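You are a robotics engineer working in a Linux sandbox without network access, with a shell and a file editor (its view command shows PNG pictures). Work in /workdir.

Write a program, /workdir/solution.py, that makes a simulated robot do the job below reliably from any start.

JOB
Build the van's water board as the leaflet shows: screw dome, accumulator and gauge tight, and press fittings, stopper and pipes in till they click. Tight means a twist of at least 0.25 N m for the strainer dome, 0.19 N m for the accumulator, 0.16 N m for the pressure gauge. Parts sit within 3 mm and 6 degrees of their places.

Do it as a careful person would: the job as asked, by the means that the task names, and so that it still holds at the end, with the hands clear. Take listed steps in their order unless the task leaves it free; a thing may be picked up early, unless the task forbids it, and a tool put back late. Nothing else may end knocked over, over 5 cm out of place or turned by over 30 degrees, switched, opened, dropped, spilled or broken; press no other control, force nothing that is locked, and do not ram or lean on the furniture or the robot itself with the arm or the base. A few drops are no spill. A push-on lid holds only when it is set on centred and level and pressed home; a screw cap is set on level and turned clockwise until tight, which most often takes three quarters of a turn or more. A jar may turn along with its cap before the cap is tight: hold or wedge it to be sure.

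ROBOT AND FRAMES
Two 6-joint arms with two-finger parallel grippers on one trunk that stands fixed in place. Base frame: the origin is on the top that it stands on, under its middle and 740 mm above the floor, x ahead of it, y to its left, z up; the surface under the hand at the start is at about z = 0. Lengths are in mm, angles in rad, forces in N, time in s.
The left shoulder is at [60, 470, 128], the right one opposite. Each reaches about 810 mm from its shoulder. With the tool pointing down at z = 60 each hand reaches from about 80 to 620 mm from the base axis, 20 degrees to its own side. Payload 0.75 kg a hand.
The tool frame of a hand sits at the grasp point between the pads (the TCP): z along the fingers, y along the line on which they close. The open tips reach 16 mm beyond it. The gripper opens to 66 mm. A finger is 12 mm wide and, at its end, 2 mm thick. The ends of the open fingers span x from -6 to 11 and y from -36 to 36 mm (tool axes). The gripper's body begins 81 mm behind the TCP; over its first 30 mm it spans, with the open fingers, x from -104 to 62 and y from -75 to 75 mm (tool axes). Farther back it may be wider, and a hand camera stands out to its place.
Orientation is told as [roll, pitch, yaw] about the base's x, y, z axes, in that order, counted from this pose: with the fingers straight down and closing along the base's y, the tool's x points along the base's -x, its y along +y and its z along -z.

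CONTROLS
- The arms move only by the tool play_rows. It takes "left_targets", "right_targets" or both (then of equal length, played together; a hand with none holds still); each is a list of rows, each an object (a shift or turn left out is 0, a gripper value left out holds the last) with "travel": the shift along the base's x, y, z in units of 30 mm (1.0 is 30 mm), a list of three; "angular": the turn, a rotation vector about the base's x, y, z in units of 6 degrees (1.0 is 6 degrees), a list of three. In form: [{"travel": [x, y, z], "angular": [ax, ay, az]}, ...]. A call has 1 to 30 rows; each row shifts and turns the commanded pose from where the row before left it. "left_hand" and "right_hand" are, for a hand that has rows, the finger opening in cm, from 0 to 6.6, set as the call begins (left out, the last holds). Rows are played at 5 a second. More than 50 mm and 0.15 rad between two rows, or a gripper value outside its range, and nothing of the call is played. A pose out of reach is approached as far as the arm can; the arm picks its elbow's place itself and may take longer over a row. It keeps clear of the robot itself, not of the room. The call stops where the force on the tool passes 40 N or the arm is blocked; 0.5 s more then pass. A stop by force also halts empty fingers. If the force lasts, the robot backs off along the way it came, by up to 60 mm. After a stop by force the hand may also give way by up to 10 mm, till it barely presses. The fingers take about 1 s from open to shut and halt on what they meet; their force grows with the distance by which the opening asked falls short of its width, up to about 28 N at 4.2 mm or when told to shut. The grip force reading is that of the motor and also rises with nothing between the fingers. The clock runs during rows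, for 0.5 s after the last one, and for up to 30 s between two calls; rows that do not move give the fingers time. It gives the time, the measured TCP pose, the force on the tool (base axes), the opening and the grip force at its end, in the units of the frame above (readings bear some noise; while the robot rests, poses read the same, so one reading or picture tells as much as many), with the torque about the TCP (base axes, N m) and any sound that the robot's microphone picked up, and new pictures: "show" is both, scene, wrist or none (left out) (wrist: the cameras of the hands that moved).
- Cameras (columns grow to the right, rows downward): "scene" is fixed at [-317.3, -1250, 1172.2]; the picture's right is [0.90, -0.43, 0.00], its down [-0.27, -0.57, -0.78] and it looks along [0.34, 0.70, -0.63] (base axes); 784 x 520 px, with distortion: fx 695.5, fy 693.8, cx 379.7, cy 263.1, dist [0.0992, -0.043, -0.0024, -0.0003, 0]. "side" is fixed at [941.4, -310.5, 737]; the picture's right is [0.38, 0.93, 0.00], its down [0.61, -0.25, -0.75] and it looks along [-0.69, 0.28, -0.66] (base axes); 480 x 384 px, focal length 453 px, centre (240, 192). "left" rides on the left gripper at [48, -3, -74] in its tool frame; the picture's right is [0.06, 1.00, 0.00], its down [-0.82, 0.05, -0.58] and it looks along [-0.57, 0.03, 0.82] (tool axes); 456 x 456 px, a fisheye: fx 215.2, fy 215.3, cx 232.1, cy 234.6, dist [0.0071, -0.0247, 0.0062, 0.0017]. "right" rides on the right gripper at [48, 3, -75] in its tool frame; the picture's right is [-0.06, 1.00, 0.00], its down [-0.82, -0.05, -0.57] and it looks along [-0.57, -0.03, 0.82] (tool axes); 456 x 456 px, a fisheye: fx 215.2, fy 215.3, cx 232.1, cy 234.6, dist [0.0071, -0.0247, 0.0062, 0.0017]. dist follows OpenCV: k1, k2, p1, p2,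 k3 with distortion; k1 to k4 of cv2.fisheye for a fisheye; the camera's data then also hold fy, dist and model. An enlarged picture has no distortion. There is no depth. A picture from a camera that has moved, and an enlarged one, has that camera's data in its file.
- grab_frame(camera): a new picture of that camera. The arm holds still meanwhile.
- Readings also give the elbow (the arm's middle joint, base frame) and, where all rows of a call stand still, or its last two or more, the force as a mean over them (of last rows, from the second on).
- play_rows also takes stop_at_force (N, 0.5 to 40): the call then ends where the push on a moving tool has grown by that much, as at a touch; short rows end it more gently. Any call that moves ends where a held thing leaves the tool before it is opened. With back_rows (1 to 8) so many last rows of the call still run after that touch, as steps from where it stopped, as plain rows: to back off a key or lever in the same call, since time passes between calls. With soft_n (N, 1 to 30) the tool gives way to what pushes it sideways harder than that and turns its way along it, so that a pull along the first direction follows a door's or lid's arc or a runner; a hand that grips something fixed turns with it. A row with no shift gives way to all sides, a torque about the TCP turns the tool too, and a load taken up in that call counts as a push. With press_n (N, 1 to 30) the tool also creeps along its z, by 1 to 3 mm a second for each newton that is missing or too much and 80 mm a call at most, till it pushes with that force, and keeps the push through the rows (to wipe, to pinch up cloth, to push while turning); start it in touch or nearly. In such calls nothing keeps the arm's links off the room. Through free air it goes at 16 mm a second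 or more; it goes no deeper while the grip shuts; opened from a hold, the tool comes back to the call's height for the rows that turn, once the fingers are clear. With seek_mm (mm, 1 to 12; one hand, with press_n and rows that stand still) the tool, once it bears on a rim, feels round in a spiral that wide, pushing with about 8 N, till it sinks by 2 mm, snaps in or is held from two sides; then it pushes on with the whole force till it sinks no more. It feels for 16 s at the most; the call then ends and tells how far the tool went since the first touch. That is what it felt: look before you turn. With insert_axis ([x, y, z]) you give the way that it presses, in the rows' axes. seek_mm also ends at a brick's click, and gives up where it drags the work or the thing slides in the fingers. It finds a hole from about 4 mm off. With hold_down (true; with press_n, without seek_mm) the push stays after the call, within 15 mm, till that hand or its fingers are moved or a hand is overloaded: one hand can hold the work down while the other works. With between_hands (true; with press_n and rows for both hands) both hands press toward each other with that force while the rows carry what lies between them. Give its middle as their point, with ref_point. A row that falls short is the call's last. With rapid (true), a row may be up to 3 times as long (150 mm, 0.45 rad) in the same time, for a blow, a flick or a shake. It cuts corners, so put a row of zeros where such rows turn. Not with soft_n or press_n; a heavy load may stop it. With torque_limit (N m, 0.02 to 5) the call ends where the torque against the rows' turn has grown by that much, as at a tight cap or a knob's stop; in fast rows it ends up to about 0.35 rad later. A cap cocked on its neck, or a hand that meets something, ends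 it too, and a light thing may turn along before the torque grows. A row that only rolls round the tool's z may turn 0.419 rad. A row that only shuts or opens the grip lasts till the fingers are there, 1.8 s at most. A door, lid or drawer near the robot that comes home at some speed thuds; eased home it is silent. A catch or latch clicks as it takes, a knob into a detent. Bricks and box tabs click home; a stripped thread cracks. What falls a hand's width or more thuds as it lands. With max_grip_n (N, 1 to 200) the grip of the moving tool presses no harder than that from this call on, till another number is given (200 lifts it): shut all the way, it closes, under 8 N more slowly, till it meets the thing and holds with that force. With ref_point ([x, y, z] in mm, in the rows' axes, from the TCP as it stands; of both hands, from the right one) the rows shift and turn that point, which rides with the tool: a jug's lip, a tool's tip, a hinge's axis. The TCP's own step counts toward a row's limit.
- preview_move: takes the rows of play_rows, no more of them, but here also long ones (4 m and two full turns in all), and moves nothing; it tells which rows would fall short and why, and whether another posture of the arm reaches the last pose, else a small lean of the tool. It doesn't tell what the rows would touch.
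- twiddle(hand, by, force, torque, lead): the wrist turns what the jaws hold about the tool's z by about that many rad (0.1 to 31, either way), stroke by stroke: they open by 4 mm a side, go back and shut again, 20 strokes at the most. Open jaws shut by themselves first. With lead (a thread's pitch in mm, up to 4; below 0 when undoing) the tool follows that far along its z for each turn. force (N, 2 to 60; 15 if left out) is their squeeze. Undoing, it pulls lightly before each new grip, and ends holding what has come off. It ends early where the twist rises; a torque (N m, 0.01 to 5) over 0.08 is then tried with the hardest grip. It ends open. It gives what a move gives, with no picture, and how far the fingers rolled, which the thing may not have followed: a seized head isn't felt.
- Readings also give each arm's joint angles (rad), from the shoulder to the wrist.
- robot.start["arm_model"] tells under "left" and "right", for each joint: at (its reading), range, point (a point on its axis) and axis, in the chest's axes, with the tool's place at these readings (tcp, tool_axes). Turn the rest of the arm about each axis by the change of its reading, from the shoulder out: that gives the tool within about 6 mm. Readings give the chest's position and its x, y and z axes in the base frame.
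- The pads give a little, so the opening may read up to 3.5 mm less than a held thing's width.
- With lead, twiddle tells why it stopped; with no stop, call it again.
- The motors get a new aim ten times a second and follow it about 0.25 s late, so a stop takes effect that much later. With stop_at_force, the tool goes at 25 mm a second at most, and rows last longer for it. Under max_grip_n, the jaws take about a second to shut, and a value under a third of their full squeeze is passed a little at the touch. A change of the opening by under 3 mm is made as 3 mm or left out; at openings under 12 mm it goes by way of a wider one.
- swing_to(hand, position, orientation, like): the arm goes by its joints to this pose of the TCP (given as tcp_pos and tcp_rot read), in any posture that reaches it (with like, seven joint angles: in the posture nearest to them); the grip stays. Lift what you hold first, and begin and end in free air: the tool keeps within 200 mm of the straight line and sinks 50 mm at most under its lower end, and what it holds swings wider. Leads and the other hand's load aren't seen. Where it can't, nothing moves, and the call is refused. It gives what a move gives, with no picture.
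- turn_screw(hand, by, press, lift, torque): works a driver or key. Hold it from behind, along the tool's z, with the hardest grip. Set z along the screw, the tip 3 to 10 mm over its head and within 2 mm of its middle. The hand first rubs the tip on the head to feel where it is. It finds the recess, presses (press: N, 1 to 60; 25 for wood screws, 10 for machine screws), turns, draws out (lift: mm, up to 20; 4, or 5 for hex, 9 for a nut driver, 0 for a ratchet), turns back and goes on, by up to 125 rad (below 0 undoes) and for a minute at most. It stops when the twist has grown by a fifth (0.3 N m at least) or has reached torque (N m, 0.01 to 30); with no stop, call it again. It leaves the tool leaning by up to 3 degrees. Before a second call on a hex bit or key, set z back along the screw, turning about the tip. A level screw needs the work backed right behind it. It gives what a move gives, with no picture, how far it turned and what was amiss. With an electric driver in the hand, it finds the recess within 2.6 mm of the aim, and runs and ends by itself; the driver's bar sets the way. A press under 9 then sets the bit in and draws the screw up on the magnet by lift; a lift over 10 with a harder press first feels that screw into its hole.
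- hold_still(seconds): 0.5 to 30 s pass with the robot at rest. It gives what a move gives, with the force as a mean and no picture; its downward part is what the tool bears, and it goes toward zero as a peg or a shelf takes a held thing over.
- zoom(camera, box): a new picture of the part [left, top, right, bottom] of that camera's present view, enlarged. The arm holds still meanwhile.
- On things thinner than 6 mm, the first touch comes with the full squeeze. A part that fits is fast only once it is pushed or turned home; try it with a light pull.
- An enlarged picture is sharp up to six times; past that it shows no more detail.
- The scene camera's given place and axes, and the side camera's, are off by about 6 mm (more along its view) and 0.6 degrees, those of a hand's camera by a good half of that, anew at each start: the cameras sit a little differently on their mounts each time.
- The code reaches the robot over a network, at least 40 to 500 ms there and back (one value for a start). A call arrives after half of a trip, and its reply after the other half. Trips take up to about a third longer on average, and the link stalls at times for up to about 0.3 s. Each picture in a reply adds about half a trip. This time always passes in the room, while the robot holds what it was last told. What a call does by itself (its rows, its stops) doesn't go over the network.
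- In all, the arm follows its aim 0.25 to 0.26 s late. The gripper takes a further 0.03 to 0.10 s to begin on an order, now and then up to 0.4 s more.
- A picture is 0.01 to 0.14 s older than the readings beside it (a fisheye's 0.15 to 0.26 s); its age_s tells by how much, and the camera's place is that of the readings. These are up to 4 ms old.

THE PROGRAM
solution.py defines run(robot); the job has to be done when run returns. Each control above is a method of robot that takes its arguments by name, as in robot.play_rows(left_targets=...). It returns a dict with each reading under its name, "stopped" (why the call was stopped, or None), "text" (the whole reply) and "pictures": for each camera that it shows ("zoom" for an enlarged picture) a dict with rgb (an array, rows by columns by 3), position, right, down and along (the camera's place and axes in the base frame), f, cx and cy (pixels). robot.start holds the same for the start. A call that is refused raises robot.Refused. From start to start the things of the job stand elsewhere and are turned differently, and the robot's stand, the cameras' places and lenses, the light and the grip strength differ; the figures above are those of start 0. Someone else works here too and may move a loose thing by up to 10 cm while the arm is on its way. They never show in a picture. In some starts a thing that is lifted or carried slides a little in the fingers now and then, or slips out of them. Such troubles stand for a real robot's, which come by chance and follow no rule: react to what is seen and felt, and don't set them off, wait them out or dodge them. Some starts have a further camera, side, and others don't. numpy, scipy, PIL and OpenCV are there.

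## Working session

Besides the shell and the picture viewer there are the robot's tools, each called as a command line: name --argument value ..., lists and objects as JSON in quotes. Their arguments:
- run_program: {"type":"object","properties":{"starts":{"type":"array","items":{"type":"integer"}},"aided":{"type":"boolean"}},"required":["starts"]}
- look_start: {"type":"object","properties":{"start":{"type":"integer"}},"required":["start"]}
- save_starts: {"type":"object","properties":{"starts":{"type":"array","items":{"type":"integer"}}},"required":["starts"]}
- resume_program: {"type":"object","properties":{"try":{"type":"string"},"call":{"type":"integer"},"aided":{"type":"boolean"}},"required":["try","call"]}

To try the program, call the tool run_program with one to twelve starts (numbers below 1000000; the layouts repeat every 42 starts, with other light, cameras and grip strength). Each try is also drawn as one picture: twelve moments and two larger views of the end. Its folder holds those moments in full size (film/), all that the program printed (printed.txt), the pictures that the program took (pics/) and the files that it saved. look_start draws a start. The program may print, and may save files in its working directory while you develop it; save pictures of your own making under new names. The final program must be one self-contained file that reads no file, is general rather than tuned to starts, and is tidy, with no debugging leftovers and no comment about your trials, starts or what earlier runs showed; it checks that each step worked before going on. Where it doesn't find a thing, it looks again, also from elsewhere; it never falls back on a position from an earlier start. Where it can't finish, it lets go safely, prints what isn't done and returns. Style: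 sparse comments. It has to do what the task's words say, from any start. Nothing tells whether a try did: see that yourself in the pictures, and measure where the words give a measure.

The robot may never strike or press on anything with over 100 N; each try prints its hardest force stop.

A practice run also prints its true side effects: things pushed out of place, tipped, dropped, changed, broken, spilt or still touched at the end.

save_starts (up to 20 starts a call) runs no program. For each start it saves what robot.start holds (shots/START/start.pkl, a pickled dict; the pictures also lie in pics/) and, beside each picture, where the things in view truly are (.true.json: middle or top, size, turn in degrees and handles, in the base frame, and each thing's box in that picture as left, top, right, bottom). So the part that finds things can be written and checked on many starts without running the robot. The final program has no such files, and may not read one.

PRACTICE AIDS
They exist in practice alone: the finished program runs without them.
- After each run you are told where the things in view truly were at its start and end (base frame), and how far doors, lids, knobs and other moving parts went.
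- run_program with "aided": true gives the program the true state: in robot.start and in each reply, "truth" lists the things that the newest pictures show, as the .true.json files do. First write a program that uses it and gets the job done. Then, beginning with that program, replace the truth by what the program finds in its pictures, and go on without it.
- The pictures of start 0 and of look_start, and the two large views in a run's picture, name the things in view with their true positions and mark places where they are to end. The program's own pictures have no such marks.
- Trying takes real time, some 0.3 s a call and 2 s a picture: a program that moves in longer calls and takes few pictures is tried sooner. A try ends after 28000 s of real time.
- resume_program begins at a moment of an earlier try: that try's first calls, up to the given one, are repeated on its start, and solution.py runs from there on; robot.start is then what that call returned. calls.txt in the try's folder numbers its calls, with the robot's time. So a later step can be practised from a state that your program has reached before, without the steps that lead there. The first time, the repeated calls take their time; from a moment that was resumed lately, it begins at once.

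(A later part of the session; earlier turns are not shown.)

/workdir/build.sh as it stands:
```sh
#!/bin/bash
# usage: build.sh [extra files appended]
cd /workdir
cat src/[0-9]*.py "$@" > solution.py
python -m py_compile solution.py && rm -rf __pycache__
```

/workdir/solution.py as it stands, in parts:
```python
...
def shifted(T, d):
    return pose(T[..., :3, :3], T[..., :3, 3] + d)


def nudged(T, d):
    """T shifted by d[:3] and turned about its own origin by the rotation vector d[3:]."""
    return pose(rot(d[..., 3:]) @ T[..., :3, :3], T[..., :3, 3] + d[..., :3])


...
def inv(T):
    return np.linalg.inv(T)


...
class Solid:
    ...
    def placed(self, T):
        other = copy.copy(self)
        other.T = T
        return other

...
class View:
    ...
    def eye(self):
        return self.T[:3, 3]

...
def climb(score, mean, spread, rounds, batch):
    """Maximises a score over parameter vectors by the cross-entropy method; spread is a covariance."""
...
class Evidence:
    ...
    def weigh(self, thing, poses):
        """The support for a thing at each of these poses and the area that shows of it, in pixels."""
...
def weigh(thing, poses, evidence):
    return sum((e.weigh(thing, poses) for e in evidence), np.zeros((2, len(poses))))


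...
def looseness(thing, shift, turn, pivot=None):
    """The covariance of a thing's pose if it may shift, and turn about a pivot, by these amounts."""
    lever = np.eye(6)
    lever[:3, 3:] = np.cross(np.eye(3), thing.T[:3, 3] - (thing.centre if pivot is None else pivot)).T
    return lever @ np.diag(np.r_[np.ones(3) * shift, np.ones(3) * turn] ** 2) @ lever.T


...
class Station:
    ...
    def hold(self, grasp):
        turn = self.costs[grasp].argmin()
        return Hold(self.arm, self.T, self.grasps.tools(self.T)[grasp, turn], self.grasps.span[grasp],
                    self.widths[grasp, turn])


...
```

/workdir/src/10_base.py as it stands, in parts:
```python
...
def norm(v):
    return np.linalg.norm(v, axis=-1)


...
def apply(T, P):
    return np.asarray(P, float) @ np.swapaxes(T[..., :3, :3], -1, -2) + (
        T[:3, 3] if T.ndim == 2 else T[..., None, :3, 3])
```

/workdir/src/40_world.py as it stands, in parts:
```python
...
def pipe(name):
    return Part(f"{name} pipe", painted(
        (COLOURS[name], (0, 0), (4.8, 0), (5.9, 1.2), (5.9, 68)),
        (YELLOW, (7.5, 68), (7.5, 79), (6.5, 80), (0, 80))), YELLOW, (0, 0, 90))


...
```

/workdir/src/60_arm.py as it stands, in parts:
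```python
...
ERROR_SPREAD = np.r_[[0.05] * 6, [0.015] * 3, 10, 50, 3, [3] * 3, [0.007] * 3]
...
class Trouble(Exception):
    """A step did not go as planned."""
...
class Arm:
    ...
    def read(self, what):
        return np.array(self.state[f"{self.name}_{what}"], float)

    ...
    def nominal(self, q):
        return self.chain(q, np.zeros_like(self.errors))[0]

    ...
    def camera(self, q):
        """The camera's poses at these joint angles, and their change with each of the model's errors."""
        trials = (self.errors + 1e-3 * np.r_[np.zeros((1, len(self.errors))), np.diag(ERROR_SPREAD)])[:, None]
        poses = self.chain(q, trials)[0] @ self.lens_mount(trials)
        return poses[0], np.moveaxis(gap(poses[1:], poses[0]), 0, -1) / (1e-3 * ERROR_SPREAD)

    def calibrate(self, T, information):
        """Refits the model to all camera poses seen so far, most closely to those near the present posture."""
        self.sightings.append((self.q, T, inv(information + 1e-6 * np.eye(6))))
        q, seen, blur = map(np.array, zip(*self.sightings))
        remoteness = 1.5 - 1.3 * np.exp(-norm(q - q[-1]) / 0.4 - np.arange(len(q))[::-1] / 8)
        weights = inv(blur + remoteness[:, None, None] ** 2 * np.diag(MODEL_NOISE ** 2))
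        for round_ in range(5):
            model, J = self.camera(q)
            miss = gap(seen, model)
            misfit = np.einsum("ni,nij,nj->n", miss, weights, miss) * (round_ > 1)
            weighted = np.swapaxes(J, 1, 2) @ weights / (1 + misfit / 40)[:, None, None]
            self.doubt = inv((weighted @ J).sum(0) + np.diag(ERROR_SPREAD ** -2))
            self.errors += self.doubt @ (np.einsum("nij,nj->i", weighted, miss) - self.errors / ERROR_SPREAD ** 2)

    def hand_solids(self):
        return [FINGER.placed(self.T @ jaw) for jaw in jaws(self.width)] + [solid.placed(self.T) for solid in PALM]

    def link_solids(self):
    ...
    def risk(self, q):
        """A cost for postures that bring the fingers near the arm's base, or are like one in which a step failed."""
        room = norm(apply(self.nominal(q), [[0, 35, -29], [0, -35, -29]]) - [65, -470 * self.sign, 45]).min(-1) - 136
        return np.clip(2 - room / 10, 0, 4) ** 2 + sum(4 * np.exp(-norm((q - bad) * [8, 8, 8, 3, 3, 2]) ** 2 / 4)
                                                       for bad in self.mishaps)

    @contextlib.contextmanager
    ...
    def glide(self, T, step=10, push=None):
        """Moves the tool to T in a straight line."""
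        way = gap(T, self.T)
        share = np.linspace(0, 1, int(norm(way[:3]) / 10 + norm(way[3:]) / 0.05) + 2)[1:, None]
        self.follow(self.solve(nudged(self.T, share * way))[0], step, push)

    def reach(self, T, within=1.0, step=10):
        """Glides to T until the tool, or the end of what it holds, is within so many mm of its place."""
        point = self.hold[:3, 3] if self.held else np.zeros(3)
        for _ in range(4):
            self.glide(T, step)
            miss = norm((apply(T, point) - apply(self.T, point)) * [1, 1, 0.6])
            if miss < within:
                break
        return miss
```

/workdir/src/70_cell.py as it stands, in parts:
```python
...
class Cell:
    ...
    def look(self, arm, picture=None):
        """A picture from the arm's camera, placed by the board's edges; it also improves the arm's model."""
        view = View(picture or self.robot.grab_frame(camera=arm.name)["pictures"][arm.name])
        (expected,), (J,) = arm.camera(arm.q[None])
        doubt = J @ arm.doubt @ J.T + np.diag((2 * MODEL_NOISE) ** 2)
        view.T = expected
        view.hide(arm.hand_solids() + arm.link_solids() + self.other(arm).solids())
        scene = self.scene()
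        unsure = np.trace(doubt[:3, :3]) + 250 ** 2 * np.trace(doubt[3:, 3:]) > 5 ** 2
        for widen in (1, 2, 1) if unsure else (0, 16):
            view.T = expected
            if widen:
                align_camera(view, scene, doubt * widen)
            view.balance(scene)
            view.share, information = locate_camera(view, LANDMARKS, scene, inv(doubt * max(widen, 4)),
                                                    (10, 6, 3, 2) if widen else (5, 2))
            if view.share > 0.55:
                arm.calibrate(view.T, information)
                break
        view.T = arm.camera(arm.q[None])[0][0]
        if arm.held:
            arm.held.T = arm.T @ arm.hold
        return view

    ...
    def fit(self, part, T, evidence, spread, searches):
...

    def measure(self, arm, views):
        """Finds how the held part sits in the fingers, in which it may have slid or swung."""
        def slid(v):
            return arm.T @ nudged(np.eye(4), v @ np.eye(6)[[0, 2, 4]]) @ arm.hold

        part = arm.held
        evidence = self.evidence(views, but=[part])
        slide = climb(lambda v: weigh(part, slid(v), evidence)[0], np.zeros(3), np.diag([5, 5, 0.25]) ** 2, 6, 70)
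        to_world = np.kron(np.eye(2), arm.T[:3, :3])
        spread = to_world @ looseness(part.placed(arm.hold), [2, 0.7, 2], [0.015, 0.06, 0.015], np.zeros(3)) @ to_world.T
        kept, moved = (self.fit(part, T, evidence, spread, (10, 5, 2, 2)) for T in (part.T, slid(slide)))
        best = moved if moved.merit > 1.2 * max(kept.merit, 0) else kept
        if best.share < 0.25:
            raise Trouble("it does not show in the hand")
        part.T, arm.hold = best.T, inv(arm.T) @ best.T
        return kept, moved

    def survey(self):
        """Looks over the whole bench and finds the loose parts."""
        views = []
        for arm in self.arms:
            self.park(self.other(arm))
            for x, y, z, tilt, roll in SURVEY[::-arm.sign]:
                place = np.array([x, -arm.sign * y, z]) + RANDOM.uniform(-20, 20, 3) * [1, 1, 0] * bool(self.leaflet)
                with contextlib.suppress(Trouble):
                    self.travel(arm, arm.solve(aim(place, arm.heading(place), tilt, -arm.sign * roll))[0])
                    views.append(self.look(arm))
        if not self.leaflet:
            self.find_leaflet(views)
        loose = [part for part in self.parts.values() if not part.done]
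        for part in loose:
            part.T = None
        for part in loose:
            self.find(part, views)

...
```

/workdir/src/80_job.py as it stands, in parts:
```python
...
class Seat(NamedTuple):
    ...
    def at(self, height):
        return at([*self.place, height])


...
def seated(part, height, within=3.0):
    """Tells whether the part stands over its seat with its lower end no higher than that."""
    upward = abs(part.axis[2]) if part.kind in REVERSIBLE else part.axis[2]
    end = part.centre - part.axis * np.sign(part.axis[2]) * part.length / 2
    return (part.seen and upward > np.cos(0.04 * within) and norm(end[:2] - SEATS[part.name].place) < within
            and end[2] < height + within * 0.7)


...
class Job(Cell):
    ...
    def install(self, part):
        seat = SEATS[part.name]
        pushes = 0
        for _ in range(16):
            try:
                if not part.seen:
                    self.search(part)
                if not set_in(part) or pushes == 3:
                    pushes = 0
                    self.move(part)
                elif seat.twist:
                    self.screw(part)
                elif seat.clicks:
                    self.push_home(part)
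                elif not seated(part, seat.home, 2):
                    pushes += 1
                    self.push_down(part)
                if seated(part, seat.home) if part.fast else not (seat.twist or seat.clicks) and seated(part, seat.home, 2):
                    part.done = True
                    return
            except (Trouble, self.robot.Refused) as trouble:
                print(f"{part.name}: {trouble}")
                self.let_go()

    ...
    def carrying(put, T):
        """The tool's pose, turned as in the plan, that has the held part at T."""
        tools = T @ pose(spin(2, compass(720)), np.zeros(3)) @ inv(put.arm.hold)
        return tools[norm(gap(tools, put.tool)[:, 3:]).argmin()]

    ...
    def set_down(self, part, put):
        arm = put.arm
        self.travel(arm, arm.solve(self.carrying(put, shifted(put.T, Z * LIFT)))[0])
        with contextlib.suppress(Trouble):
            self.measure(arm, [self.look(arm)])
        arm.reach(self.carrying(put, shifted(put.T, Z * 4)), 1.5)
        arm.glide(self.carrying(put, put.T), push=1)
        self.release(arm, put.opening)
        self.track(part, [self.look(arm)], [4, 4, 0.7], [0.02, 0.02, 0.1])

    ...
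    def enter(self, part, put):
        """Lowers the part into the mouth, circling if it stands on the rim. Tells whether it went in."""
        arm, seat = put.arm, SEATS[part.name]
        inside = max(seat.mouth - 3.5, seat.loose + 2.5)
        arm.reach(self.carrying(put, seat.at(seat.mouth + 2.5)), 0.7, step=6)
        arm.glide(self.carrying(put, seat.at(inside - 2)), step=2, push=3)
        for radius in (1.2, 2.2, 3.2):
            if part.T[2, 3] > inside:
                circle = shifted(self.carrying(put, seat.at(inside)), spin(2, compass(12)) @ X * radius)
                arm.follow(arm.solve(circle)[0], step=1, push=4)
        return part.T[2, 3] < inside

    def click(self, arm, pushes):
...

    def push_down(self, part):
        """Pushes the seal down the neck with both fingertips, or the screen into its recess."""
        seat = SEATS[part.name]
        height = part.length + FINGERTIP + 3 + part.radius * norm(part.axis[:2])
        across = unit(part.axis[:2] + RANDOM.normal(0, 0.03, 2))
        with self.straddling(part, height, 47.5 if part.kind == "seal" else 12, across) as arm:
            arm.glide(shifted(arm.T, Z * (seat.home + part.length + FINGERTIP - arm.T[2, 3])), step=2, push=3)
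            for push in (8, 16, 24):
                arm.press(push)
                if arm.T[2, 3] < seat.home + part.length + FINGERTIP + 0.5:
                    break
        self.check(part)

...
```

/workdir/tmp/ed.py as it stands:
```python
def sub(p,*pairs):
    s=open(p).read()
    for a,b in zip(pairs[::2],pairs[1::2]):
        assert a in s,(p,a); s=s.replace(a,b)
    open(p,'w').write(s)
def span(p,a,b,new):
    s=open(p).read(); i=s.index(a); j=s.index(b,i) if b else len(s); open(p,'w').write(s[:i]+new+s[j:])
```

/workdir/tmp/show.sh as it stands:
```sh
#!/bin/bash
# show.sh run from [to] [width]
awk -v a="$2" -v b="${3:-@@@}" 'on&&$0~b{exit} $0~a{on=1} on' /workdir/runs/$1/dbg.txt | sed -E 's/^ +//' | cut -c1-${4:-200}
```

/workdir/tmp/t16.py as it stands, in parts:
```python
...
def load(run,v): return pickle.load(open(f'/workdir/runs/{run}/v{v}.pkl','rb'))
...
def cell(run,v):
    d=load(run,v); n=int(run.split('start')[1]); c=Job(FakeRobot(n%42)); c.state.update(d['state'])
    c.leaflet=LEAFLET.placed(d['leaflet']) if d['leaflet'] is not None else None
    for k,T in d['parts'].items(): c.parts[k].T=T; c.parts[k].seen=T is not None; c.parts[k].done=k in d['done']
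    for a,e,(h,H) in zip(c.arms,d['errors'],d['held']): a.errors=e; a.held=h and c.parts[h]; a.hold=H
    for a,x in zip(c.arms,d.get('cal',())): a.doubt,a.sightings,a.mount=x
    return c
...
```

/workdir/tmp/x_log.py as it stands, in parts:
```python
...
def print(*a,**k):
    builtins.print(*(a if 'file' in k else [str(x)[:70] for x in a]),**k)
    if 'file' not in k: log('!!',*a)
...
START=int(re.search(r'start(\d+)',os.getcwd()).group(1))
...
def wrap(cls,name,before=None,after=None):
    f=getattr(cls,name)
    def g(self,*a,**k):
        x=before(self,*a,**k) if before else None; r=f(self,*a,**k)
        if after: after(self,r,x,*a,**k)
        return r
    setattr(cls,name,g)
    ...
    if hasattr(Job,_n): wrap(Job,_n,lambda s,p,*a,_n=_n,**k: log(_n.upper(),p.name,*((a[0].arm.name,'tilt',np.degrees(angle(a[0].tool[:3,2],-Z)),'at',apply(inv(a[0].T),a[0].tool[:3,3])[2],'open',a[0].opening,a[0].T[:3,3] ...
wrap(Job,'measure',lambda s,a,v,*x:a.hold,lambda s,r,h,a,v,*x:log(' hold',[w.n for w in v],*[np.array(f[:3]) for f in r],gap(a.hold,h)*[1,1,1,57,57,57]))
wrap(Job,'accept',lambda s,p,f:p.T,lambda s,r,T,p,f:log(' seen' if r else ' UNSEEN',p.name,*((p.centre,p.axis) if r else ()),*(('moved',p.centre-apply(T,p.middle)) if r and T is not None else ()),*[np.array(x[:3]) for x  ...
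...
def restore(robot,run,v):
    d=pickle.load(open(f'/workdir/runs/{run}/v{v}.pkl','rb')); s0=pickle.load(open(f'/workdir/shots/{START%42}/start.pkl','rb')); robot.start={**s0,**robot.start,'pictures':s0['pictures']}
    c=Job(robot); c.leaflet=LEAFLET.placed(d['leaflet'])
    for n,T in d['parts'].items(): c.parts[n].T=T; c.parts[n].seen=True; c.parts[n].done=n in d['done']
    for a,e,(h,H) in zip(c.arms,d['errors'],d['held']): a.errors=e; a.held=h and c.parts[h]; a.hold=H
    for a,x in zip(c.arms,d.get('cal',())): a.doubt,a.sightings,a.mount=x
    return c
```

```bash
cd /workdir; grep -h "robot's body" runs/0{18,19,20,21,22}_*/dbg.txt | sed -E 's/^ *#[0-9]+ t[0-9]+ //; s/F \[.*short by//' | cut -c1-130 | uniq | head -40; cd tmp; cat > t21.py <<'E'
from t16 import *
for run in sorted(os.path.basename(p) for p in glob.glob('/workdir/runs/02[12]_*')):
    n=len(glob.glob(f'/workdir/runs/{run}/v*.pkl')); c=cell(run,n)
    for a in c.arms:
        for q,_,_ in a.sightings:
            if q[2]>2.62: print(run,a.name[0],q,a.nominal(q)[:3,3].round(),a.risk(q[None]))
E
python t21.py | head -40
```

```text
r6 [174.0 -390.3 39.4] 22.9  7.0 mm and 0.0 rad) [1.1 -.25 2.6 -.29 1.1 .17]
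r6 [176.0 -390.3 37.8] 22.8  4.0 mm and 0.0 rad) [1.1 -.24 2.6 -.29 1.1 .18]
r6 [177.5 -391.2 34.8] 22.6  7.0 mm and 0.0 rad) [1.0 -.24 2.6 -.29 1.1 .19]
r6 [177.6 -391.2 37.4] 22.5  7.0 mm and 0.0 rad) [1.0 -.25 2.6 -.29 1.1 .18]
r6 [178.2 -391.5 34.0] 22.4  6.0 mm and 0.0 rad) [1.0 -.24 2.6 -.29 1.1 .19]
r6 [176.4 -390.0 40.9] 22.0  6.0 mm and 0.0 rad) [1.1 -.27 2.6 -.28 1.1 .19]
r6 [179.3 -391.1 36.1] 22.1  6.0 mm and 0.0 rad) [1.0 -.25 2.6 -.29 1.1 .18]
r6 [178.1 -390.7 39.9] 22.0  6.0 mm and 0.0 rad) [1.0 -.27 2.6 -.29 1.1 .18]
r6 [177.6 -390.9 35.2] 21.9  6.0 mm and 0.0 rad) [1.1 -.26 2.6 -.29 1.1 .19]
r6 [177.5 -389.8 37.6] 21.8  4.0 mm and 0.0 rad) [1.1 -.27 2.6 -.29 1.1 .18]
r6 [177.9 -390.0 37.7] 21.6  4.0 mm and 0.0 rad) [1.1 -.28 2.6 -.29 1.1 .18]
r6 [176.7 -389.7 40.6] 21.6  5.0 mm and 0.0 rad) [1.1 -.28 2.6 -.28 1.1 .17]
l6 [61.5 23.5 23.5] 30.1  3.0 mm and 0.0 rad) [1.4 .30 2.0 .75 .55 -1.3]
l6 [61.5 23.9 24.4] 30.0  4.0 mm and 0.0 rad) [1.4 .30 2.0 .75 .56 -1.3]
l6 [61.1 23.9 26.0] 30.2  5.0 mm and 0.0 rad) [1.4 .30 2.0 .75 .56 -1.3]
r6 [244.7 -478.5 35.1] 20.0  4.0 mm and 0.0 rad) [-.39 -.44 2.7 .54 .68 1.9]
r6 [245.0 -480.0 33.6] 19.9  3.0 mm and 0.0 rad) [-.39 -.43 2.7 .54 .67 1.9]
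r6 [245.6 -480.5 33.7] 19.8  3.0 mm and 0.0 rad) [-.39 -.42 2.7 .55 .68 1.9]
r6 [244.4 -480.9 35.3] 20.1  5.0 mm and 0.0 rad) [-.40 -.44 2.7 .55 .68 1.9]
r6 [245.2 -482.1 35.2] 20.0  5.0 mm and 0.0 rad) [-.40 -.43 2.7 .55 .68 1.9]
r6 [244.8 -482.1 36.4] 20.2  7.0 mm and 0.0 rad) [-.40 -.44 2.7 .55 .69 1.9]
r6 [243.6 -482.1 36.3] 20.0  7.0 mm and 0.0 rad) [-.40 -.44 2.7 .54 .69 1.9]
r6 [245.0 -482.7 36.2] 20.0  6.0 mm and 0.0 rad) [-.41 -.43 2.7 .55 .69 1.9]
r6 [244.3 -481.9 36.4] 20.1  6.0 mm and 0.0 rad) [-.40 -.44 2.7 .54 .68 1.9]
r6 [244.8 -482.2 35.8] 19.8  7.0 mm and 0.0 rad) [-.40 -.43 2.7 .54 .69 1.9]
r6 [243.8 -483.2 35.8] 20.3  7.0 mm and 0.0 rad) [-.41 -.44 2.7 .56 .69 1.9]
r6 [244.2 -482.7 36.7] 20.5  7.0 mm and 0.0 rad) [-.41 -.44 2.7 .56 .69 1.8]
r6 [245.3 -482.9 36.2] 19.7  6.0 mm and 0.0 rad) [-.40 -.43 2.7 .54 .69 1.9]
r6 [243.2 -482.9 36.0] 20.0  6.0 mm and 0.0 rad) [-.41 -.44 2.7 .55 .70 1.9]
r6 [177.9 -395.0 42.5] 15.9  3.0 mm and 0.0 rad) [.40 -.31 2.6 .02 1.2 .02]
r6 [177.7 -393.6 44.8] 15.6  6.0 mm and 0.0 rad) [.41 -.32 2.6 .01 1.2 .02]
r6 [176.0 -394.5 36.7] 15.0  3.0 mm and 0.0 rad) [.41 -.31 2.6 .02 1.1 .02]
r6 [176.2 -394.8 40.1] 14.9  5.0 mm and 0.0 rad) [.41 -.32 2.6 .02 1.2 .02]
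r6 [175.6 -394.4 31.7] 14.1  5.0 mm and 0.0 rad) [.41 -.31 2.6 .02 1.1 .03]
r6 [176.6 -394.1 47.7] 13.6  6.0 mm and 0.0 rad) [.41 -.36 2.6 .02 1.2 .02]
r6 [175.8 -394.6 36.2] 13.0  3.0 mm and 0.0 rad) [.41 -.34 2.6 .02 1.1 .02]
r6 [176.6 -394.8 39.4] 13.1  6.0 mm and 0.0 rad) [.41 -.35 2.6 .01 1.1 .02]
l6 [195.1 368.3 49.6] 22.6  4.0 mm and 0.0 rad) [1.1 -.48 2.7 -.58 .87 1.6]
l3 [194.3 362.0 42.1] 43.5  3.0 mm and 0.017 rad) [1.5 -.15 2.7 -.90 1.1 -1.0]
l2 [198.3 364.2 41.6] 44.1  3.0 mm and 0.017 rad) [1.5 -.16 2.7 -.93 1.1 2.1]
021_start11 l [ 0.12 -0.16  2.75 -2.12  0.48  2.52] [370. 513.  53.] [0.]
021_start12 r [-0.45 -0.35  2.65  0.83  0.64  2.17] [ 318. -498.   65.] [0.]
021_start16 r [ 0.72 -0.36  2.64  0.72  0.74  1.58] [ 168. -256.   61.] [0.]
021_start33 l [ 1.52 -0.31  2.65 -1.16  0.51 -1.48] [165. 196.  75.] [0.]
022_start13 r [ 0.18 -0.48  2.68  0.66  1.02  1.32] [ 201. -338.   74.] [0.]
022_start17 l [ 1.14 -0.13  2.68  1.74  0.61 -2.31] [ 79. 155.  60.] [0.]
022_start17 r [ 1.7  -0.28  2.65 -0.89  0.91 -1.09] [ 156. -259.   61.] [0.]
022_start17 r [-0.56 -0.27  2.7   0.91  0.99 -2.23] [ 273. -447.   58.] [0.]
022_start2 l [ 1.27 -0.41  2.72 -1.07  0.57 -1.48] [223. 262.  73.] [0.]
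022_start2 r [-0.09 -0.37  2.72  1.12  0.6   1.37] [ 313. -391.   69.] [0.]
022_start22 l [ 1.84 -0.52  2.67 -0.37  0.8  -1.87] [ 57. 268.  64.] [0.]
022_start28 l [-0.07 -1.15  2.64  0.24  1.14 -0.57] [209. 436. 160.] [0.]
022_start28 l [ 1.18 -0.6   2.67 -0.49  1.05  1.5 ] [196. 354.  85.] [0.]
022_start28 l [ 1.66 -0.23  2.62 -0.75  1.32 -1.08] [180. 333.  81.] [0.]
022_start28 l [ 1.65 -0.25  2.63 -0.75  1.3   2.04] [181. 335.  81.] [0.]
022_start39 r [ 1.98 -0.19  2.62 -1.05  0.73 -1.13] [  68. -200.   51.] [0.]grep: runs/020_*/dbg.txt: No such file or directory
```

```bash
cd /workdir/tmp; grep -h "robot's body" ../runs/022_start8/dbg.txt | sed -E 's/.*rad\)//' | head -1; cat > t21.py <<'E'
from t16 import *
c=cell('022_start28',60); a=c.arms[0]
bad=np.array([[1.1,-.48,2.7,-.58,.87,1.6],[1.5,-.15,2.7,-.9,1.1,-1.],[1.5,-.16,2.7,-.93,1.1,2.1],[.95,-.39,2.8,1.2,.43,1.4],[1.1,-.25,2.6,-.29,1.1,.17],[-.39,-.44,2.7,.54,.68,1.9],[.4,-.31,2.6,.02,1.2,.02]])
good=[]
for run in sorted(os.path.basename(p) for p in glob.glob('/workdir/runs/02[12]_*')):
    n=len(glob.glob(f'/workdir/runs/{run}/v*.pkl')); d=load(run,n)
    good+=[q for x in d['cal'] for q,_,_ in x[1]]
good=np.array(good)
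def f(q):
    T=a.nominal(q); P=apply(T,[[0,35,-29],[0,-35,-29],[0,45,-80],[0,-45,-80],[0,0,-130],[-90,0,-120],[55,0,-90],[0,0,-200]])
    o=[]
    for z in (45,90,128):
        d=norm(P-[60,470,z]); o+=[d[:,:2].min(1),d[:,2:4].min(1),*d[:,4:].T]
    return np.array(o).T.round()
print(f(bad)); print(np.sort(f(good),0)[:3]); print(np.sort(good[:,2])[-5:])
E
python t21.py
```

```text
 [.95 -.39 2.8 1.2 .43 1.5]
[[170. 167. 211. 274. 167. 248. 164. 148. 187. 250. 153. 215. 169. 142. 172. 234. 151. 190.]
 [166. 156. 197. 153. 227. 229. 163. 142. 180. 153. 211. 205. 171. 140. 174. 163. 204. 190.]
 [172. 161. 199. 266. 158. 230. 169. 147. 182. 243. 156. 205. 175. 145. 176. 230. 164. 190.]
 [226. 202. 207. 135. 263. 214. 225. 192. 188. 128. 247. 182. 231. 191. 179. 135. 240. 161.]
 [149. 172. 211. 274. 148. 265. 152. 163. 191. 264. 125. 238. 165. 165. 181. 262. 117. 219.]
 [195. 187. 217. 151. 256. 246. 192. 173. 194. 133. 240. 214. 198. 169. 182. 129. 233. 190.]
 [138. 172. 208. 262. 146. 269. 136. 158. 185. 251. 118. 239. 146. 155. 172. 248. 104. 219.]]
[[161. 164. 209. 150. 165. 215. 142. 143. 189. 132. 133. 190. 119. 131. 166. 128. 101. 176.]
 [162. 165. 214. 157. 168. 234. 148. 143. 189. 146. 147. 207. 144. 132. 170. 140. 127. 184.]
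 [162. 166. 215. 161. 174. 237. 149. 144. 189. 150. 154. 207. 145. 133. 173. 145. 132. 186.]]
[2.68 2.7  2.72 2.72 2.75]
```

```bash
cd /workdir; for r in runs/02[12]_*; do r=${r#runs/}; echo -n "$r: "; tmp/show.sh $r "HOVER dome" "SCREW dome" | awk '/^HOVER/{printf "H%s ",$5} /^hold/{printf "(%s %s|%s %s %s) ",$5,$6,$10,$12,$14} /^#.*tip/{n++; last=$5" "$6" "$7" "$8" "$9; if(substr($3,2)>9&&$7<66)c++} /^seen|UNSEEN/{printf "n%d circ%d last %s seen %s %s %s %s %s", n,c,last,$3,$4,$5,$6,$7}' | tr -d '[]' | cut -c1-230; echo; done
```

```text
021_start0: H.00 (.35 .84|1.0 1.9 .36) (.44 .57|.55 5.0 2.8) n9 circ0 last 381.3 109.3 56.8 .01 -.01 seen 381.5 108.4 83.8 -.01 .00

021_start11: H.00 (.53 1.8|2.6 3.3 3.7) (.51 1.7|.24 -.43 .11) n7 circ0 last 380.3 108.2 57.2 .01 -.00 seen 382.2 107.9 84.2 -.02 -.00

021_start12: H10.0 (.44 2.4|-2.9 -2.7 -5.0) (.58 2.1|-1.1 .35 -1.7) n8 circ0 last 382.2 108.8 60.2 -.00 -.00 seen 381.8 108.1 84.1 .00 -.00

021_start16: H10.0 (.40 .86|-6.8 -3.4 -13.6) (.45 1.4|3.0 1.7 4.3) n7 circ0 last 381.1 108.6 58.9 .00 -.00 seen 381.7 108.4 83.9 -.01 .01

021_start19: 
021_start2: 
021_start29: H.00 (.45 .97|4.6 3.7 5.5) (.50 1.0|2.5 -1.5 2.0) n6 circ0 last 380.5 108.8 55.5 .00 -.01 seen 382.8 108.6 84.0 -.04 -.01

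021_start32: H10.0 (.69 1.5|4.2 -2.3 3.7) (.65 1.8|-.67 1.1 -.80) n8 circ0 last 382.5 107.8 60.6 -.00 .00 seen 380.9 108.3 83.7 .00 .01

021_start33: H.00 (.58 1.2|-.94 -2.3 -2.0) (.53 .92|-1.2 -.50 -7.5) n11 circ0 last 381.4 107.9 60.9 -.00 -.00 seen 381.9 108.0 84.6 .01 .00

021_start39: H.00 (.43 .87|-2.0 -2.1 -8.7) (.43 1.3|3.5 5.4 6.8) n10 circ0 last 381.2 108.6 58.4 .01 -.00 seen 381.8 108.9 83.7 -.01 .00

021_start5: H10.0 (.69 1.2|.16 -2.6 -.27) (.67 1.4|-.41 1.3 -.16) n10 circ0 last 382.3 108.2 60.9 -.01 .00 seen 382.3 108.1 84.4 -.02 .00

021_start8: 
022_start1: H10.0 (.74 .93|.50 -1.8 .43) (.73 1.0|.36 .11 .54) n12 circ0 last 383.2 109.0 61.2 -.00 -.00 seen 381.5 108.1 84.2 -.01 -.01

022_start13: H.00 (.42 2.0|-2.5 1.7 -1.8) (.55 1.2|-.52 3.1 .40) n10 circ0 last 381.1 108.7 55.6 .00 -.00 seen 382.5 108.0 83.6 -.02 .00

022_start17: H10.0 (.44 1.8|-1.7 -1.4 -1.3) (.36 1.7|2.7 -.42 1.7) n9 circ0 last 382.0 106.9 60.9 -.01 .01 seen 381.9 108.1 84.1 .01 .00

022_start19: H.00 (.43 1.6|1.6 -10.3 -9.1) (.46 1.9|.08 -.64 .21) n9 circ0 last 384.9 108.0 58.4 -.01 .01 seen 381.3 108.0 80.5 .05 .02

022_start2: H10.0 (.57 1.2|.02 .74 1.1) (.43 1.4|-5.2 3.3 -5.3) n9 circ0 last 379.7 111.6 56.5 .01 -.02 seen 382.4 107.8 84.1 -.02 .01

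022_start22: H.00 (.55 1.3|-2.3 2.1 -2.0) (.44 1.6|-1.2 -.51 -1.3) n9 circ0 last 381.0 108.6 55.7 .00 -.00 seen 382.4 108.0 84.0 -.01 .01

022_start28: H.00 (.36 -.23|-2.1 -.55 -2.9) (1.2 25.1|.44 -.71 -.09) n6 circ0 last 324.0 402.7 10.0 -.00 .04 seen 13.1 .35 3.6  n6 circ0 last 324.0 402.7 10.0 -.00 .04 seen 326.2 397.6 34.3 -.03 -.01n6 circ0 last 324.0 402.7 10.0 -.00 .04 seen

022_start31: H10.0 (.47 2.4|-.77 -2.4 -1.6) (.54 2.2|-.63 1.0 .91) n10 circ0 last 382.1 108.9 60.7 .00 -.00 seen 381.7 108.0 84.0 -.00 -.00

022_start39: H.00 (.48 .81|-3.2 .24 -2.4) (.58 1.1|.34 1.0 -.10) n7 circ0 last 381.6 108.3 56.1 .00 -.00 seen 382.4 108.0 84.2 -.00 -.00

022_start4: H.00 (.59 2.6|-4.2 -.54 -3.9) (.56 2.7|-5.7 1.3 -6.8) n9 circ0 last 382.3 107.6 57.6 -.00 .00 seen 381.9 108.2 83.5 .01 .00

022_start7: H10.0 (.62 .77|.32 -2.1 -.16) (.48 1.5|1.1 2.1 -.42) n7 circ0 last 380.4 109.3 59.2 .01 -.00 seen 382.0 108.3 84.1 -.01 -.00

022_start8: H.00 (.45 1.7|.72 .21 1.2) (.47 1.4|-.47 -.27 -.57) n9 circ0 last 383.9 108.5 59.4 -.01 .00 seen 382.1 109.7 81.0 -.01 -.06
```

```bash
cd /workdir; cp solution.py tmp/sol_022.py; python - <<'E'
exec(open('tmp/ed.py').read())
span('src/70_cell.py','    def measure(self, arm, views):','    def survey(self):','''    def measure(self, arm, views):
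        """Finds how the held part sits in the fingers, in which it may have slid or swung."""
        def slid(v):
            return arm.T @ nudged(np.eye(4), v @ np.eye(6)[[0, 2, 4]]) @ arm.hold

        part = arm.held
        evidence = self.evidence(views, but=[part])
        to_world = np.kron(np.eye(2), arm.T[:3, :3])
        spread = to_world @ looseness(part.placed(arm.hold), [2, 0.7, 2], [0.015, 0.06, 0.015], np.zeros(3)) @ to_world.T
        best = self.fit(part, part.T, evidence, spread, (10, 5, 2, 2))
        if best.share < 0.5:
            slide = climb(lambda v: weigh(part, slid(v), evidence)[0], np.zeros(3), np.diag([5, 5, 0.25]) ** 2, 6, 70)
            far = self.fit(part, slid(slide), evidence, spread, (10, 5, 2, 2))
            if far.share > 0.62 and far.merit > 2 * max(best.merit, 0):
                best = far
        if best.share < 0.25 * part.opacity ** 2:
            raise Trouble("it does not show in the hand")
        if best.share > 0.35 and best.support > 0.3:
            part.T, arm.hold = best.T, inv(arm.T) @ best.T

''')
sub('src/70_cell.py','''            if view.share > 0.55:
''','''            if view.share > 0.55 and (widen or norm(view.eye - expected[:3, 3]) < 3.5):
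''')
sub('src/60_arm.py','''- self.errors / ERROR_SPREAD ** 2)
''','''- self.errors / ERROR_SPREAD ** 2)
        unexplained = apply(T, 110 * Z) - apply(self.camera(q[-1:])[0][0], 110 * Z)
        if norm(unexplained) > 2.5:
            self.errors[9:12] += unexplained
''','''        return np.clip(2 - room / 10, 0, 4) ** 2 + sum(4 * np.exp(-norm((q - bad) * [8, 8, 8, 3, 3, 2]) ** 2 / 4)
                                                       for bad in self.mishaps)
''','''        return (np.clip(2 - room / 10, 0, 4) ** 2 + 40 * np.maximum(q[..., 2] - 2.55, 0) ** 2
                + sum(4 * np.exp(-norm((q - bad) * [8, 8, 8, 3, 3, 2]) ** 2 / 4) for bad in self.mishaps))
''','''        """Glides to T until the tool, or the end of what it holds, is within so many mm of its place."""
        point = self.hold[:3, 3] if self.held else np.zeros(3)
        for _ in range(4):
            self.glide(T, step)
            miss = norm((apply(T, point) - apply(self.T, point)) * [1, 1, 0.6])
            if miss < within:
                break
''','''        """Glides to T until the tool, or the end of what it holds, is within so many mm of its place or is blocked."""
        point, miss = self.hold[:3, 3] if self.held else np.zeros(3), np.inf
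        for _ in range(4):
            self.glide(T, step)
            before, miss = miss, norm((apply(T, point) - apply(self.T, point)) * [1, 1, 0.6])
            if not within < miss < max(0.75 * before, 3):
                break
''')
sub('src/40_world.py','YELLOW, (0, 0, 90))','YELLOW, (0, 0, 0, 90, 90, 160))')
sub('src/80_job.py','''        arm.reach(self.carrying(put, shifted(put.T, Z * 4)), 1.5)
        arm.glide(self.carrying(put, put.T), push=1)
''','''        if arm.reach(self.carrying(put, shifted(put.T, Z * 4)), 1.5) < 3:
            arm.glide(self.carrying(put, put.T), push=1)
''','''        arm.reach(self.carrying(put, seat.at(seat.mouth + 2.5)), 0.7, step=6)
''','''        if arm.reach(self.carrying(put, seat.at(seat.mouth + 2.5)), 0.7, step=6) > 4:
            return False
''','''        return part.T[2, 3] < inside
''','''        return part.T[2, 3] < inside and norm(part.T[:2, 3] - seat.place) < 7
''','''                    pushes += 1
                    self.push_down(part)
''','''                    pushes += 1
                    self.push_down(part, 12 if part.kind == "screen" else 47 if pushes == 1 else 43.6)
''','''    def push_down(self, part):''','''    def push_down(self, part, opening):''','''height, 47.5 if part.kind == "seal" else 12, across)''','''height, opening, across)''')
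sub('tmp/x_log.py',"*[np.array(f[:3]) for f in r],gap","*[np.array(f[:3]) for f in FITS],gap","wrap(Job,'measure',lambda s,a,v,*x:a.hold,","FITS=[]\nwrap(Job,'fit',None,lambda s,r,*a:FITS.append(r))\nwrap(Job,'measure',lambda s,a,v,*x:FITS.clear() or a.hold,")
E
cat tmp/ed.py; grep -n "look2[5-9]\|#8[0-4]" runs/022_start4/dbg.txt | head; grep -n "look13[0-4]" runs/022_start7/dbg.txt
```

```text
def sub(p,*pairs):
    s=open(p).read()
    for a,b in zip(pairs[::2],pairs[1::2]):
        assert a in s,(p,a); s=s.replace(a,b)
    open(p,'w').write(s)
def span(p,a,b,new):
    s=open(p).read(); i=s.index(a); j=s.index(b,i) if b else len(s); open(p,'w').write(s[:i]+new+s[j:])
93:  look25 r .75 [.09 -.08 .01]
99:  look26 l .86 [-.03 -.04 -.08]
112:  look27 l .87 [-.00 -.08 .17]
113:  #81 t184 r17 [417.8 19.8 135.7] 46.7 F [-9 -8 0]
114:  look28 r .79 [.02 .10 .00]
117:  #83 t189 r17 [366.7 -478.1 330.9] 7.9 F [7 1 4]
118:  #84 t190 l3 [382.1 108.4 104.8] .11 F [8 -10 0]
119:  look29 l .83 [-.10 .08 -.13]
1101:  #800 t1604 r2 [381.7 -105.2 87.6] .24 F [2 1 3]
1103:  #801 t1605 r2 [381.7 -105.2 87.6] .25 F [2 1 3]
1164:  look130 r .88 [.01 -.07 -.16]
1165:  look131 l .91 [.04 -.02 .06]
1172:  look132 r .87 [-.10 .12 -.19]
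1180:  look133 r .94 [.14 .01 .17]
1182:  look134 l .85 [.33 .19 -.44]
```

```bash
cd /workdir; cat > tmp/x_r.py <<'E'

def run(robot):
    if START==4:
        c=restore(robot,'022_start4',28); p=c.parts['seal']
        for _ in range(2):
            c.push_down(p,43.6)
            if seated(p,49,2): break
    else:
        c=restore(robot,'022_start7',131); c.parts['green pipe'].done=True
        c.install(c.parts['red pipe'])
E
./build.sh tmp/x_log.py tmp/x_r.py; sed -n '82,83p;845,847p' runs/022_start7/calls.txt;  sed -n '82,83p' runs/022_start4/calls.txt
```

```text
82 180.1 s play_rows
83 181.1 s play_rows
845 1538.6 s grab_frame
846 1538.9 s grab_frame
847 1544.1 s play_rows
82 183.9 s grab_frame
83 188.7 s play_rows
```

resume_program --try "022_start4" --call 82

```text
start 4: the program ran to its end; ended at 217 s after 18 calls; force stops 0; side effects: none; picture: runs/023_start4/film.png
truly, at the start (base frame, mm): dome seal middle [325.0, 230.0, 19.0], turned -90.0 degrees; strainer screen middle [217.0, 201.0, 31.0], turned -56.0 degrees; strainer dome middle [230.0, 335.0, 34.0], turned 104.0 degrees; accumulator middle [410.0, 230.0, 81.0], turned -90.0 degrees; pressure gauge middle [306.0, 353.0, 32.0], turned 135.0 degrees; check fitting middle [398.0, -464.0, 14.0], turned -18.0 degrees; pipe tail middle [380.0, -320.0, 49.0], turned -90.0 degrees; check fitting middle [422.0, -385.0, 21.0], turned -33.0 degrees; pipe tail middle [380.0, -390.0, 49.0], turned -90.0 degrees; check fitting middle [309.0, -307.0, 21.0], turned -28.0 degrees; pipe tail middle [380.0, -250.0, 49.0], turned -90.0 degrees; port stopper middle [291.0, -224.0, 20.0], turned 180.0 degrees; manifold plate middle [340.0, -20.0, 36.0], turned -90.0 degrees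; water kit board middle [330.0, -20.0, 15.0], turned -90.0 degrees; water board leaflet middle [607.0, 38.0, 133.0], turned -89.0 degrees
truly, at the end (base frame, mm): dome seal middle [382.0, 88.0, 51.0], turned 169.0 degrees; strainer screen middle [217.0, 201.0, 31.0], turned -56.0 degrees; strainer dome middle [230.0, 335.0, 34.0], turned 104.0 degrees; accumulator middle [409.0, 230.0, 81.0], turned -89.0 degrees; pressure gauge middle [306.0, 353.0, 32.0], turned 135.0 degrees; check fitting middle [398.0, -464.0, 14.0], turned -18.0 degrees; pipe tail middle [380.0, -320.0, 49.0], turned -90.0 degrees; check fitting middle [422.0, -385.0, 21.0], turned -33.0 degrees; pipe tail middle [380.0, -390.0, 49.0], turned -90.0 degrees; check fitting middle [309.0, -307.0, 21.0], turned -28.0 degrees; pipe tail middle [380.0, -250.0, 49.0], turned -90.0 degrees; port stopper middle [291.0, -224.0, 20.0], turned 180.0 degrees; manifold plate middle [340.0, -20.0, 36.0], turned -90.0 degrees; water kit board middle [330.0, -20.0, 15.0], turned -90.0 degrees; water board leaflet middle [607.0, 38.0, 133.0], turned -89.0 degrees
truly, parts that move: label printer cover turns from 0 (shut) to 110 (open) degrees: -0 at the start, -0 to -0 on the way, -0 at the end
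```

```bash
cd /workdir; cut -c1-150 runs/023_start4/dbg.txt
```

```text
PUSH_DOWN seal
  #1 t188 r17 [365.6 -474.7 326.4] 7.8 F [6 0 4]
  #2 t190 l2 [383.8 106.2 107.4] .55 F [6 -8 -1] w 44.0 .00
  #3 t194 l21 [382.6 109.0 117.2] .29 F [2 -4 2]
  look1 l .90 [-.18 .01 -.11]
  #5 t196 l3 [382.8 107.9 102.7] .43 F [1 0 2]
  #6 t197 l2 [382.4 109.0 102.8] .47 F [7 -8 -1]
  #7 t198 l2 [381.4 110.2 104.0] .43 F [2 -2 -2]
  #8 t200 l2 [383.6 107.5 108.0] .45 F [-7 9 -2]
  #9 t201 l5 [382.3 108.0 88.3] .54 F [0 0 2]
  #10 t202 l2 [382.3 108.6 85.5] .40 F [-6 8 -1]
  #11 t205 l9 [382.4 108.0 80.8] .09 F [1 0 21]
  press 8
  #12 t207 l5 [381.9 109.1 70.8] .95 F [-2 3 2]
  press 16
  #13 t208 l5 [381.9 109.0 68.7] 1.1 F [-3 3 18]
  press 0
  #14 t210 l5 [382.5 107.9 69.2] .85 F [2 -3 0]
  #15 t212 l5 [381.9 107.4 103.8] .05 F [0 0 -3]
CHECK seal
  look2 l .89 [.11 .03 .03]
  #17 t217 r17 [417.9 23.1 136.2] 46.6 F [-9 -8 -1]
  look3 r .81 [-.08 .08 .01]
 seen seal [381.9 108.0 52.0] [.02 -.03 1.0] moved [-.78 .65 -7.0] [82.0 .95 1.8] [80.1 .95 1.8]
```

resume_program --try "022_start7" --call 846

```text
start 7: the program ran to its end; ended at 1585 s after 27 calls; force stops 0; side effects: none; picture: runs/024_start7/film.png
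truly, at the start (base frame, mm): dome seal middle [325.0, 230.0, 19.0], turned -90.0 degrees; strainer screen middle [367.0, 397.0, 31.0], turned -41.0 degrees; strainer dome middle [293.0, 373.0, 34.0], turned -42.0 degrees; accumulator middle [557.0, 302.0, 27.0], turned 134.0 degrees; pressure gauge middle [191.0, 316.0, 32.0], turned 22.0 degrees; check fitting middle [431.0, -286.0, 21.0], turned 98.0 degrees; pipe tail middle [380.0, -320.0, 49.0], turned -90.0 degrees; check fitting middle [225.0, -150.0, 21.0], turned 0.0 degrees; pipe tail middle [380.0, -390.0, 49.0], turned -90.0 degrees; check fitting middle [341.0, -439.0, 21.0], turned 149.0 degrees; pipe tail middle [380.0, -250.0, 49.0], turned -90.0 degrees; port stopper middle [345.0, -336.0, 20.0], turned 175.0 degrees; manifold plate middle [340.0, -20.0, 36.0], turned -90.0 degrees; water kit board middle [330.0, -20.0, 15.0], turned -90.0 degrees; water board leaflet middle [601.0, -31.0, 133.0], turned -92.0 degrees
truly, at the end (base frame, mm): dome seal middle [382.0, 87.0, 51.0], turned 156.0 degrees; strainer screen middle [381.0, 88.0, 73.0], turned -123.0 degrees; strainer dome middle [382.0, 87.0, 78.0], turned -20.0 degrees; accumulator middle [381.0, -21.0, 107.0], turned 52.0 degrees; pressure gauge middle [381.0, -126.0, 66.0], turned -40.0 degrees; check fitting middle [294.0, 88.0, 67.0], turned -151.0 degrees; pipe tail middle [294.0, 88.0, 119.0], turned 56.0 degrees; check fitting middle [293.0, 16.0, 67.0], turned 177.0 degrees; pipe tail middle [293.0, 16.0, 119.0], turned -131.0 degrees; check fitting middle [293.0, -56.0, 67.0], turned -164.0 degrees; pipe tail middle [293.0, -56.0, 119.0], turned 178.0 degrees; port stopper middle [293.0, -128.0, 55.0], turned -75.0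 degrees; manifold plate middle [339.0, -20.0, 36.0], turned -90.0 degrees; water kit board middle [330.0, -20.0, 15.0], turned -90.0 degrees; water board leaflet middle [601.0, -31.0, 133.0], turned -92.0 degrees
truly, parts that move: label printer cover turns from 0 (shut) to 110 (open) degrees: -0 at the start, -0 to -0 on the way, -0 at the end
```

```bash
cd /workdir; cut -c1-150 runs/024_start7/dbg.txt; tmp/show.sh 022_start1 "PUSH_DOWN seal" "CHECK" 120
```

```text
INSTALL red pipe
PICK red pipe right tilt .30 at 54.0 open 30.0 [380.1 -230.0 9.4] [-.00 .01 1.0]
  #1 t1544 l19 [362.1 524.0 333.6] 16.8 F [0 -1 -2]
  #2 t1550 r26 [383.4 -230.0 115.6] 1.5 F [5 6 0]
  look1 r .88 [.02 .01 -.23]
 seen red pipe [380.1 -229.9 48.9] [-.00 .00 1.0] moved [.02 -.10 -.50] [44.2 .86 1.6]
  #4 t1551 r4 [380.0 -230.5 94.4] .56 F [2 0 3]
  #5 t1553 r6 [380.2 -230.2 63.8] .19 F [0 2 3]
  #6 t1555 r5 [380.2 -230.7 63.3] .04 F [-1 -1 4] w 10.2 33.0
  #7 t1557 r6 tip [380.7 -230.9 40.3] [-.01 .00] F [0 1 -4] w 10.2 33.0
HOVER red pipe right tilt .00 at 54.0 open 30.0 [294.0 -36.0 80.5] [.00 .00 1.0]
  #8 t1561 r16 tip [292.1 -36.8 118.1] [.00 .00] F [-4 -9 -4] w 10.2 33.1
  look2 r .93 [.26 .17 .24]
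  #11 t1568 l31 [381.1 49.7 204.6] 46.5 F [-10 8 -3]
  look3 l .91 [-1.8 6.0 -5.4]
 hold [2, 3] [17.6 .48 1.6] [12.6 .40 1.6] [.48 -.45 -1.2 -.09 -.18 -.03]
  #13 t1570 r3 tip [294.6 -35.2 105.1] [-.00 -.00] F [0 0 3] w 10.2 33.0
  look4 r .93 [.05 .03 .07]
  look5 l .91 [.13 -.03 .19]
 hold [4, 5] [29.6 .61 1.7] [-.04 .92 -.51 -.24 -.11 -.00]
  #16 t1572 r3 tip [294.8 -36.3 100.5] [.00 -.00] F [-1 2 2] w 10.2 33.5
  #17 t1573 r2 tip [294.8 -36.8 99.0] [.00 -.00] F [0 1 2] w 10.2 33.7
  #18 t1574 r2 tip [294.0 -36.6 99.5] [-.00 .00] F [-3 -7 -2] w 10.2 32.6
  #19 t1576 r5 tip [292.8 -36.2 88.0] [.00 .00] F [0 2 3] w 10.2 33.3
  #20 t1577 r4 tip [293.1 -35.7 81.5] [.00 .00] F [1 3 13] w 10.2 33.2
  press 14
  #21 t1579 r5 tip [293.1 -35.6 81.3] [.00 -.00] F [0 0 16] w 10.2 33.4
  press 22
  #22 t1580 r5 tip [292.6 -36.2 79.1] [.01 .01] F [-3 -6 22] w 10.2 33.2 heard: snap
  press 0
  #23 t1582 r5 tip [292.6 -36.1 79.4] [.00 .00] F [-3 -5 -4] w 10.2 32.6
  #24 t1583 r2 [293.2 -35.4 131.9] .50 F [2 5 1] w 30.2 .10
  #25 t1585 r6 [293.5 -34.5 176.8] .27 F [0 1 -3]
CHECK red pipe
  look6 r .94 [.13 .01 -.01]
  look7 l .92 [.07 -.46 .41]
 seen red pipe [292.8 -35.5 119.3] [.02 -.01 1.0] moved [.03 .41 -.16] [40.7 .79 1.6] [39.9 .78 1.6]
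END red pipe True real 2498 cpu 4
PUSH_DOWN seal
#47 t116 r17 [367.5 -481.6 325.9] 10.3 F [7 -1 4]
#48 t117 l2 [365.7 129.7 123.2] 10.1 F [3 -4 -2] w 48.0 .10
#49 t122 l18 [382.4 109.7 104.0] .28 F [-7 8 -1]
look22 l .85 [-.74 -.27 .39]
#51 t123 l2 [382.6 107.7 104.4] .14 F [-6 8 -2]
#52 t124 l4 [381.8 108.5 83.2] .27 F [1 -1 2]
#53 t126 l2 [381.8 109.0 84.0] .13 F [-6 7 -1]
#54 t127 l2 [381.5 108.3 84.3] .10 F [-4 6 -1]
#55 t129 l9 [381.8 107.4 75.9] .08 F [-1 1 14]
press 8
#56 t131 l5 [381.8 107.4 75.9] .11 F [1 0 9]
press 16
#57 t132 l5 [381.4 107.8 71.7] .49 F [-1 0 15]
press 24
#58 t134 l5 [381.3 107.9 67.8] .83 F [2 -1 27]
press 0
#59 t136 l5 [380.6 107.7 68.4] .99 F [-3 4 -1]
#60 t138 l5 [382.5 107.0 104.2] .15 F [0 -1 -4]
```

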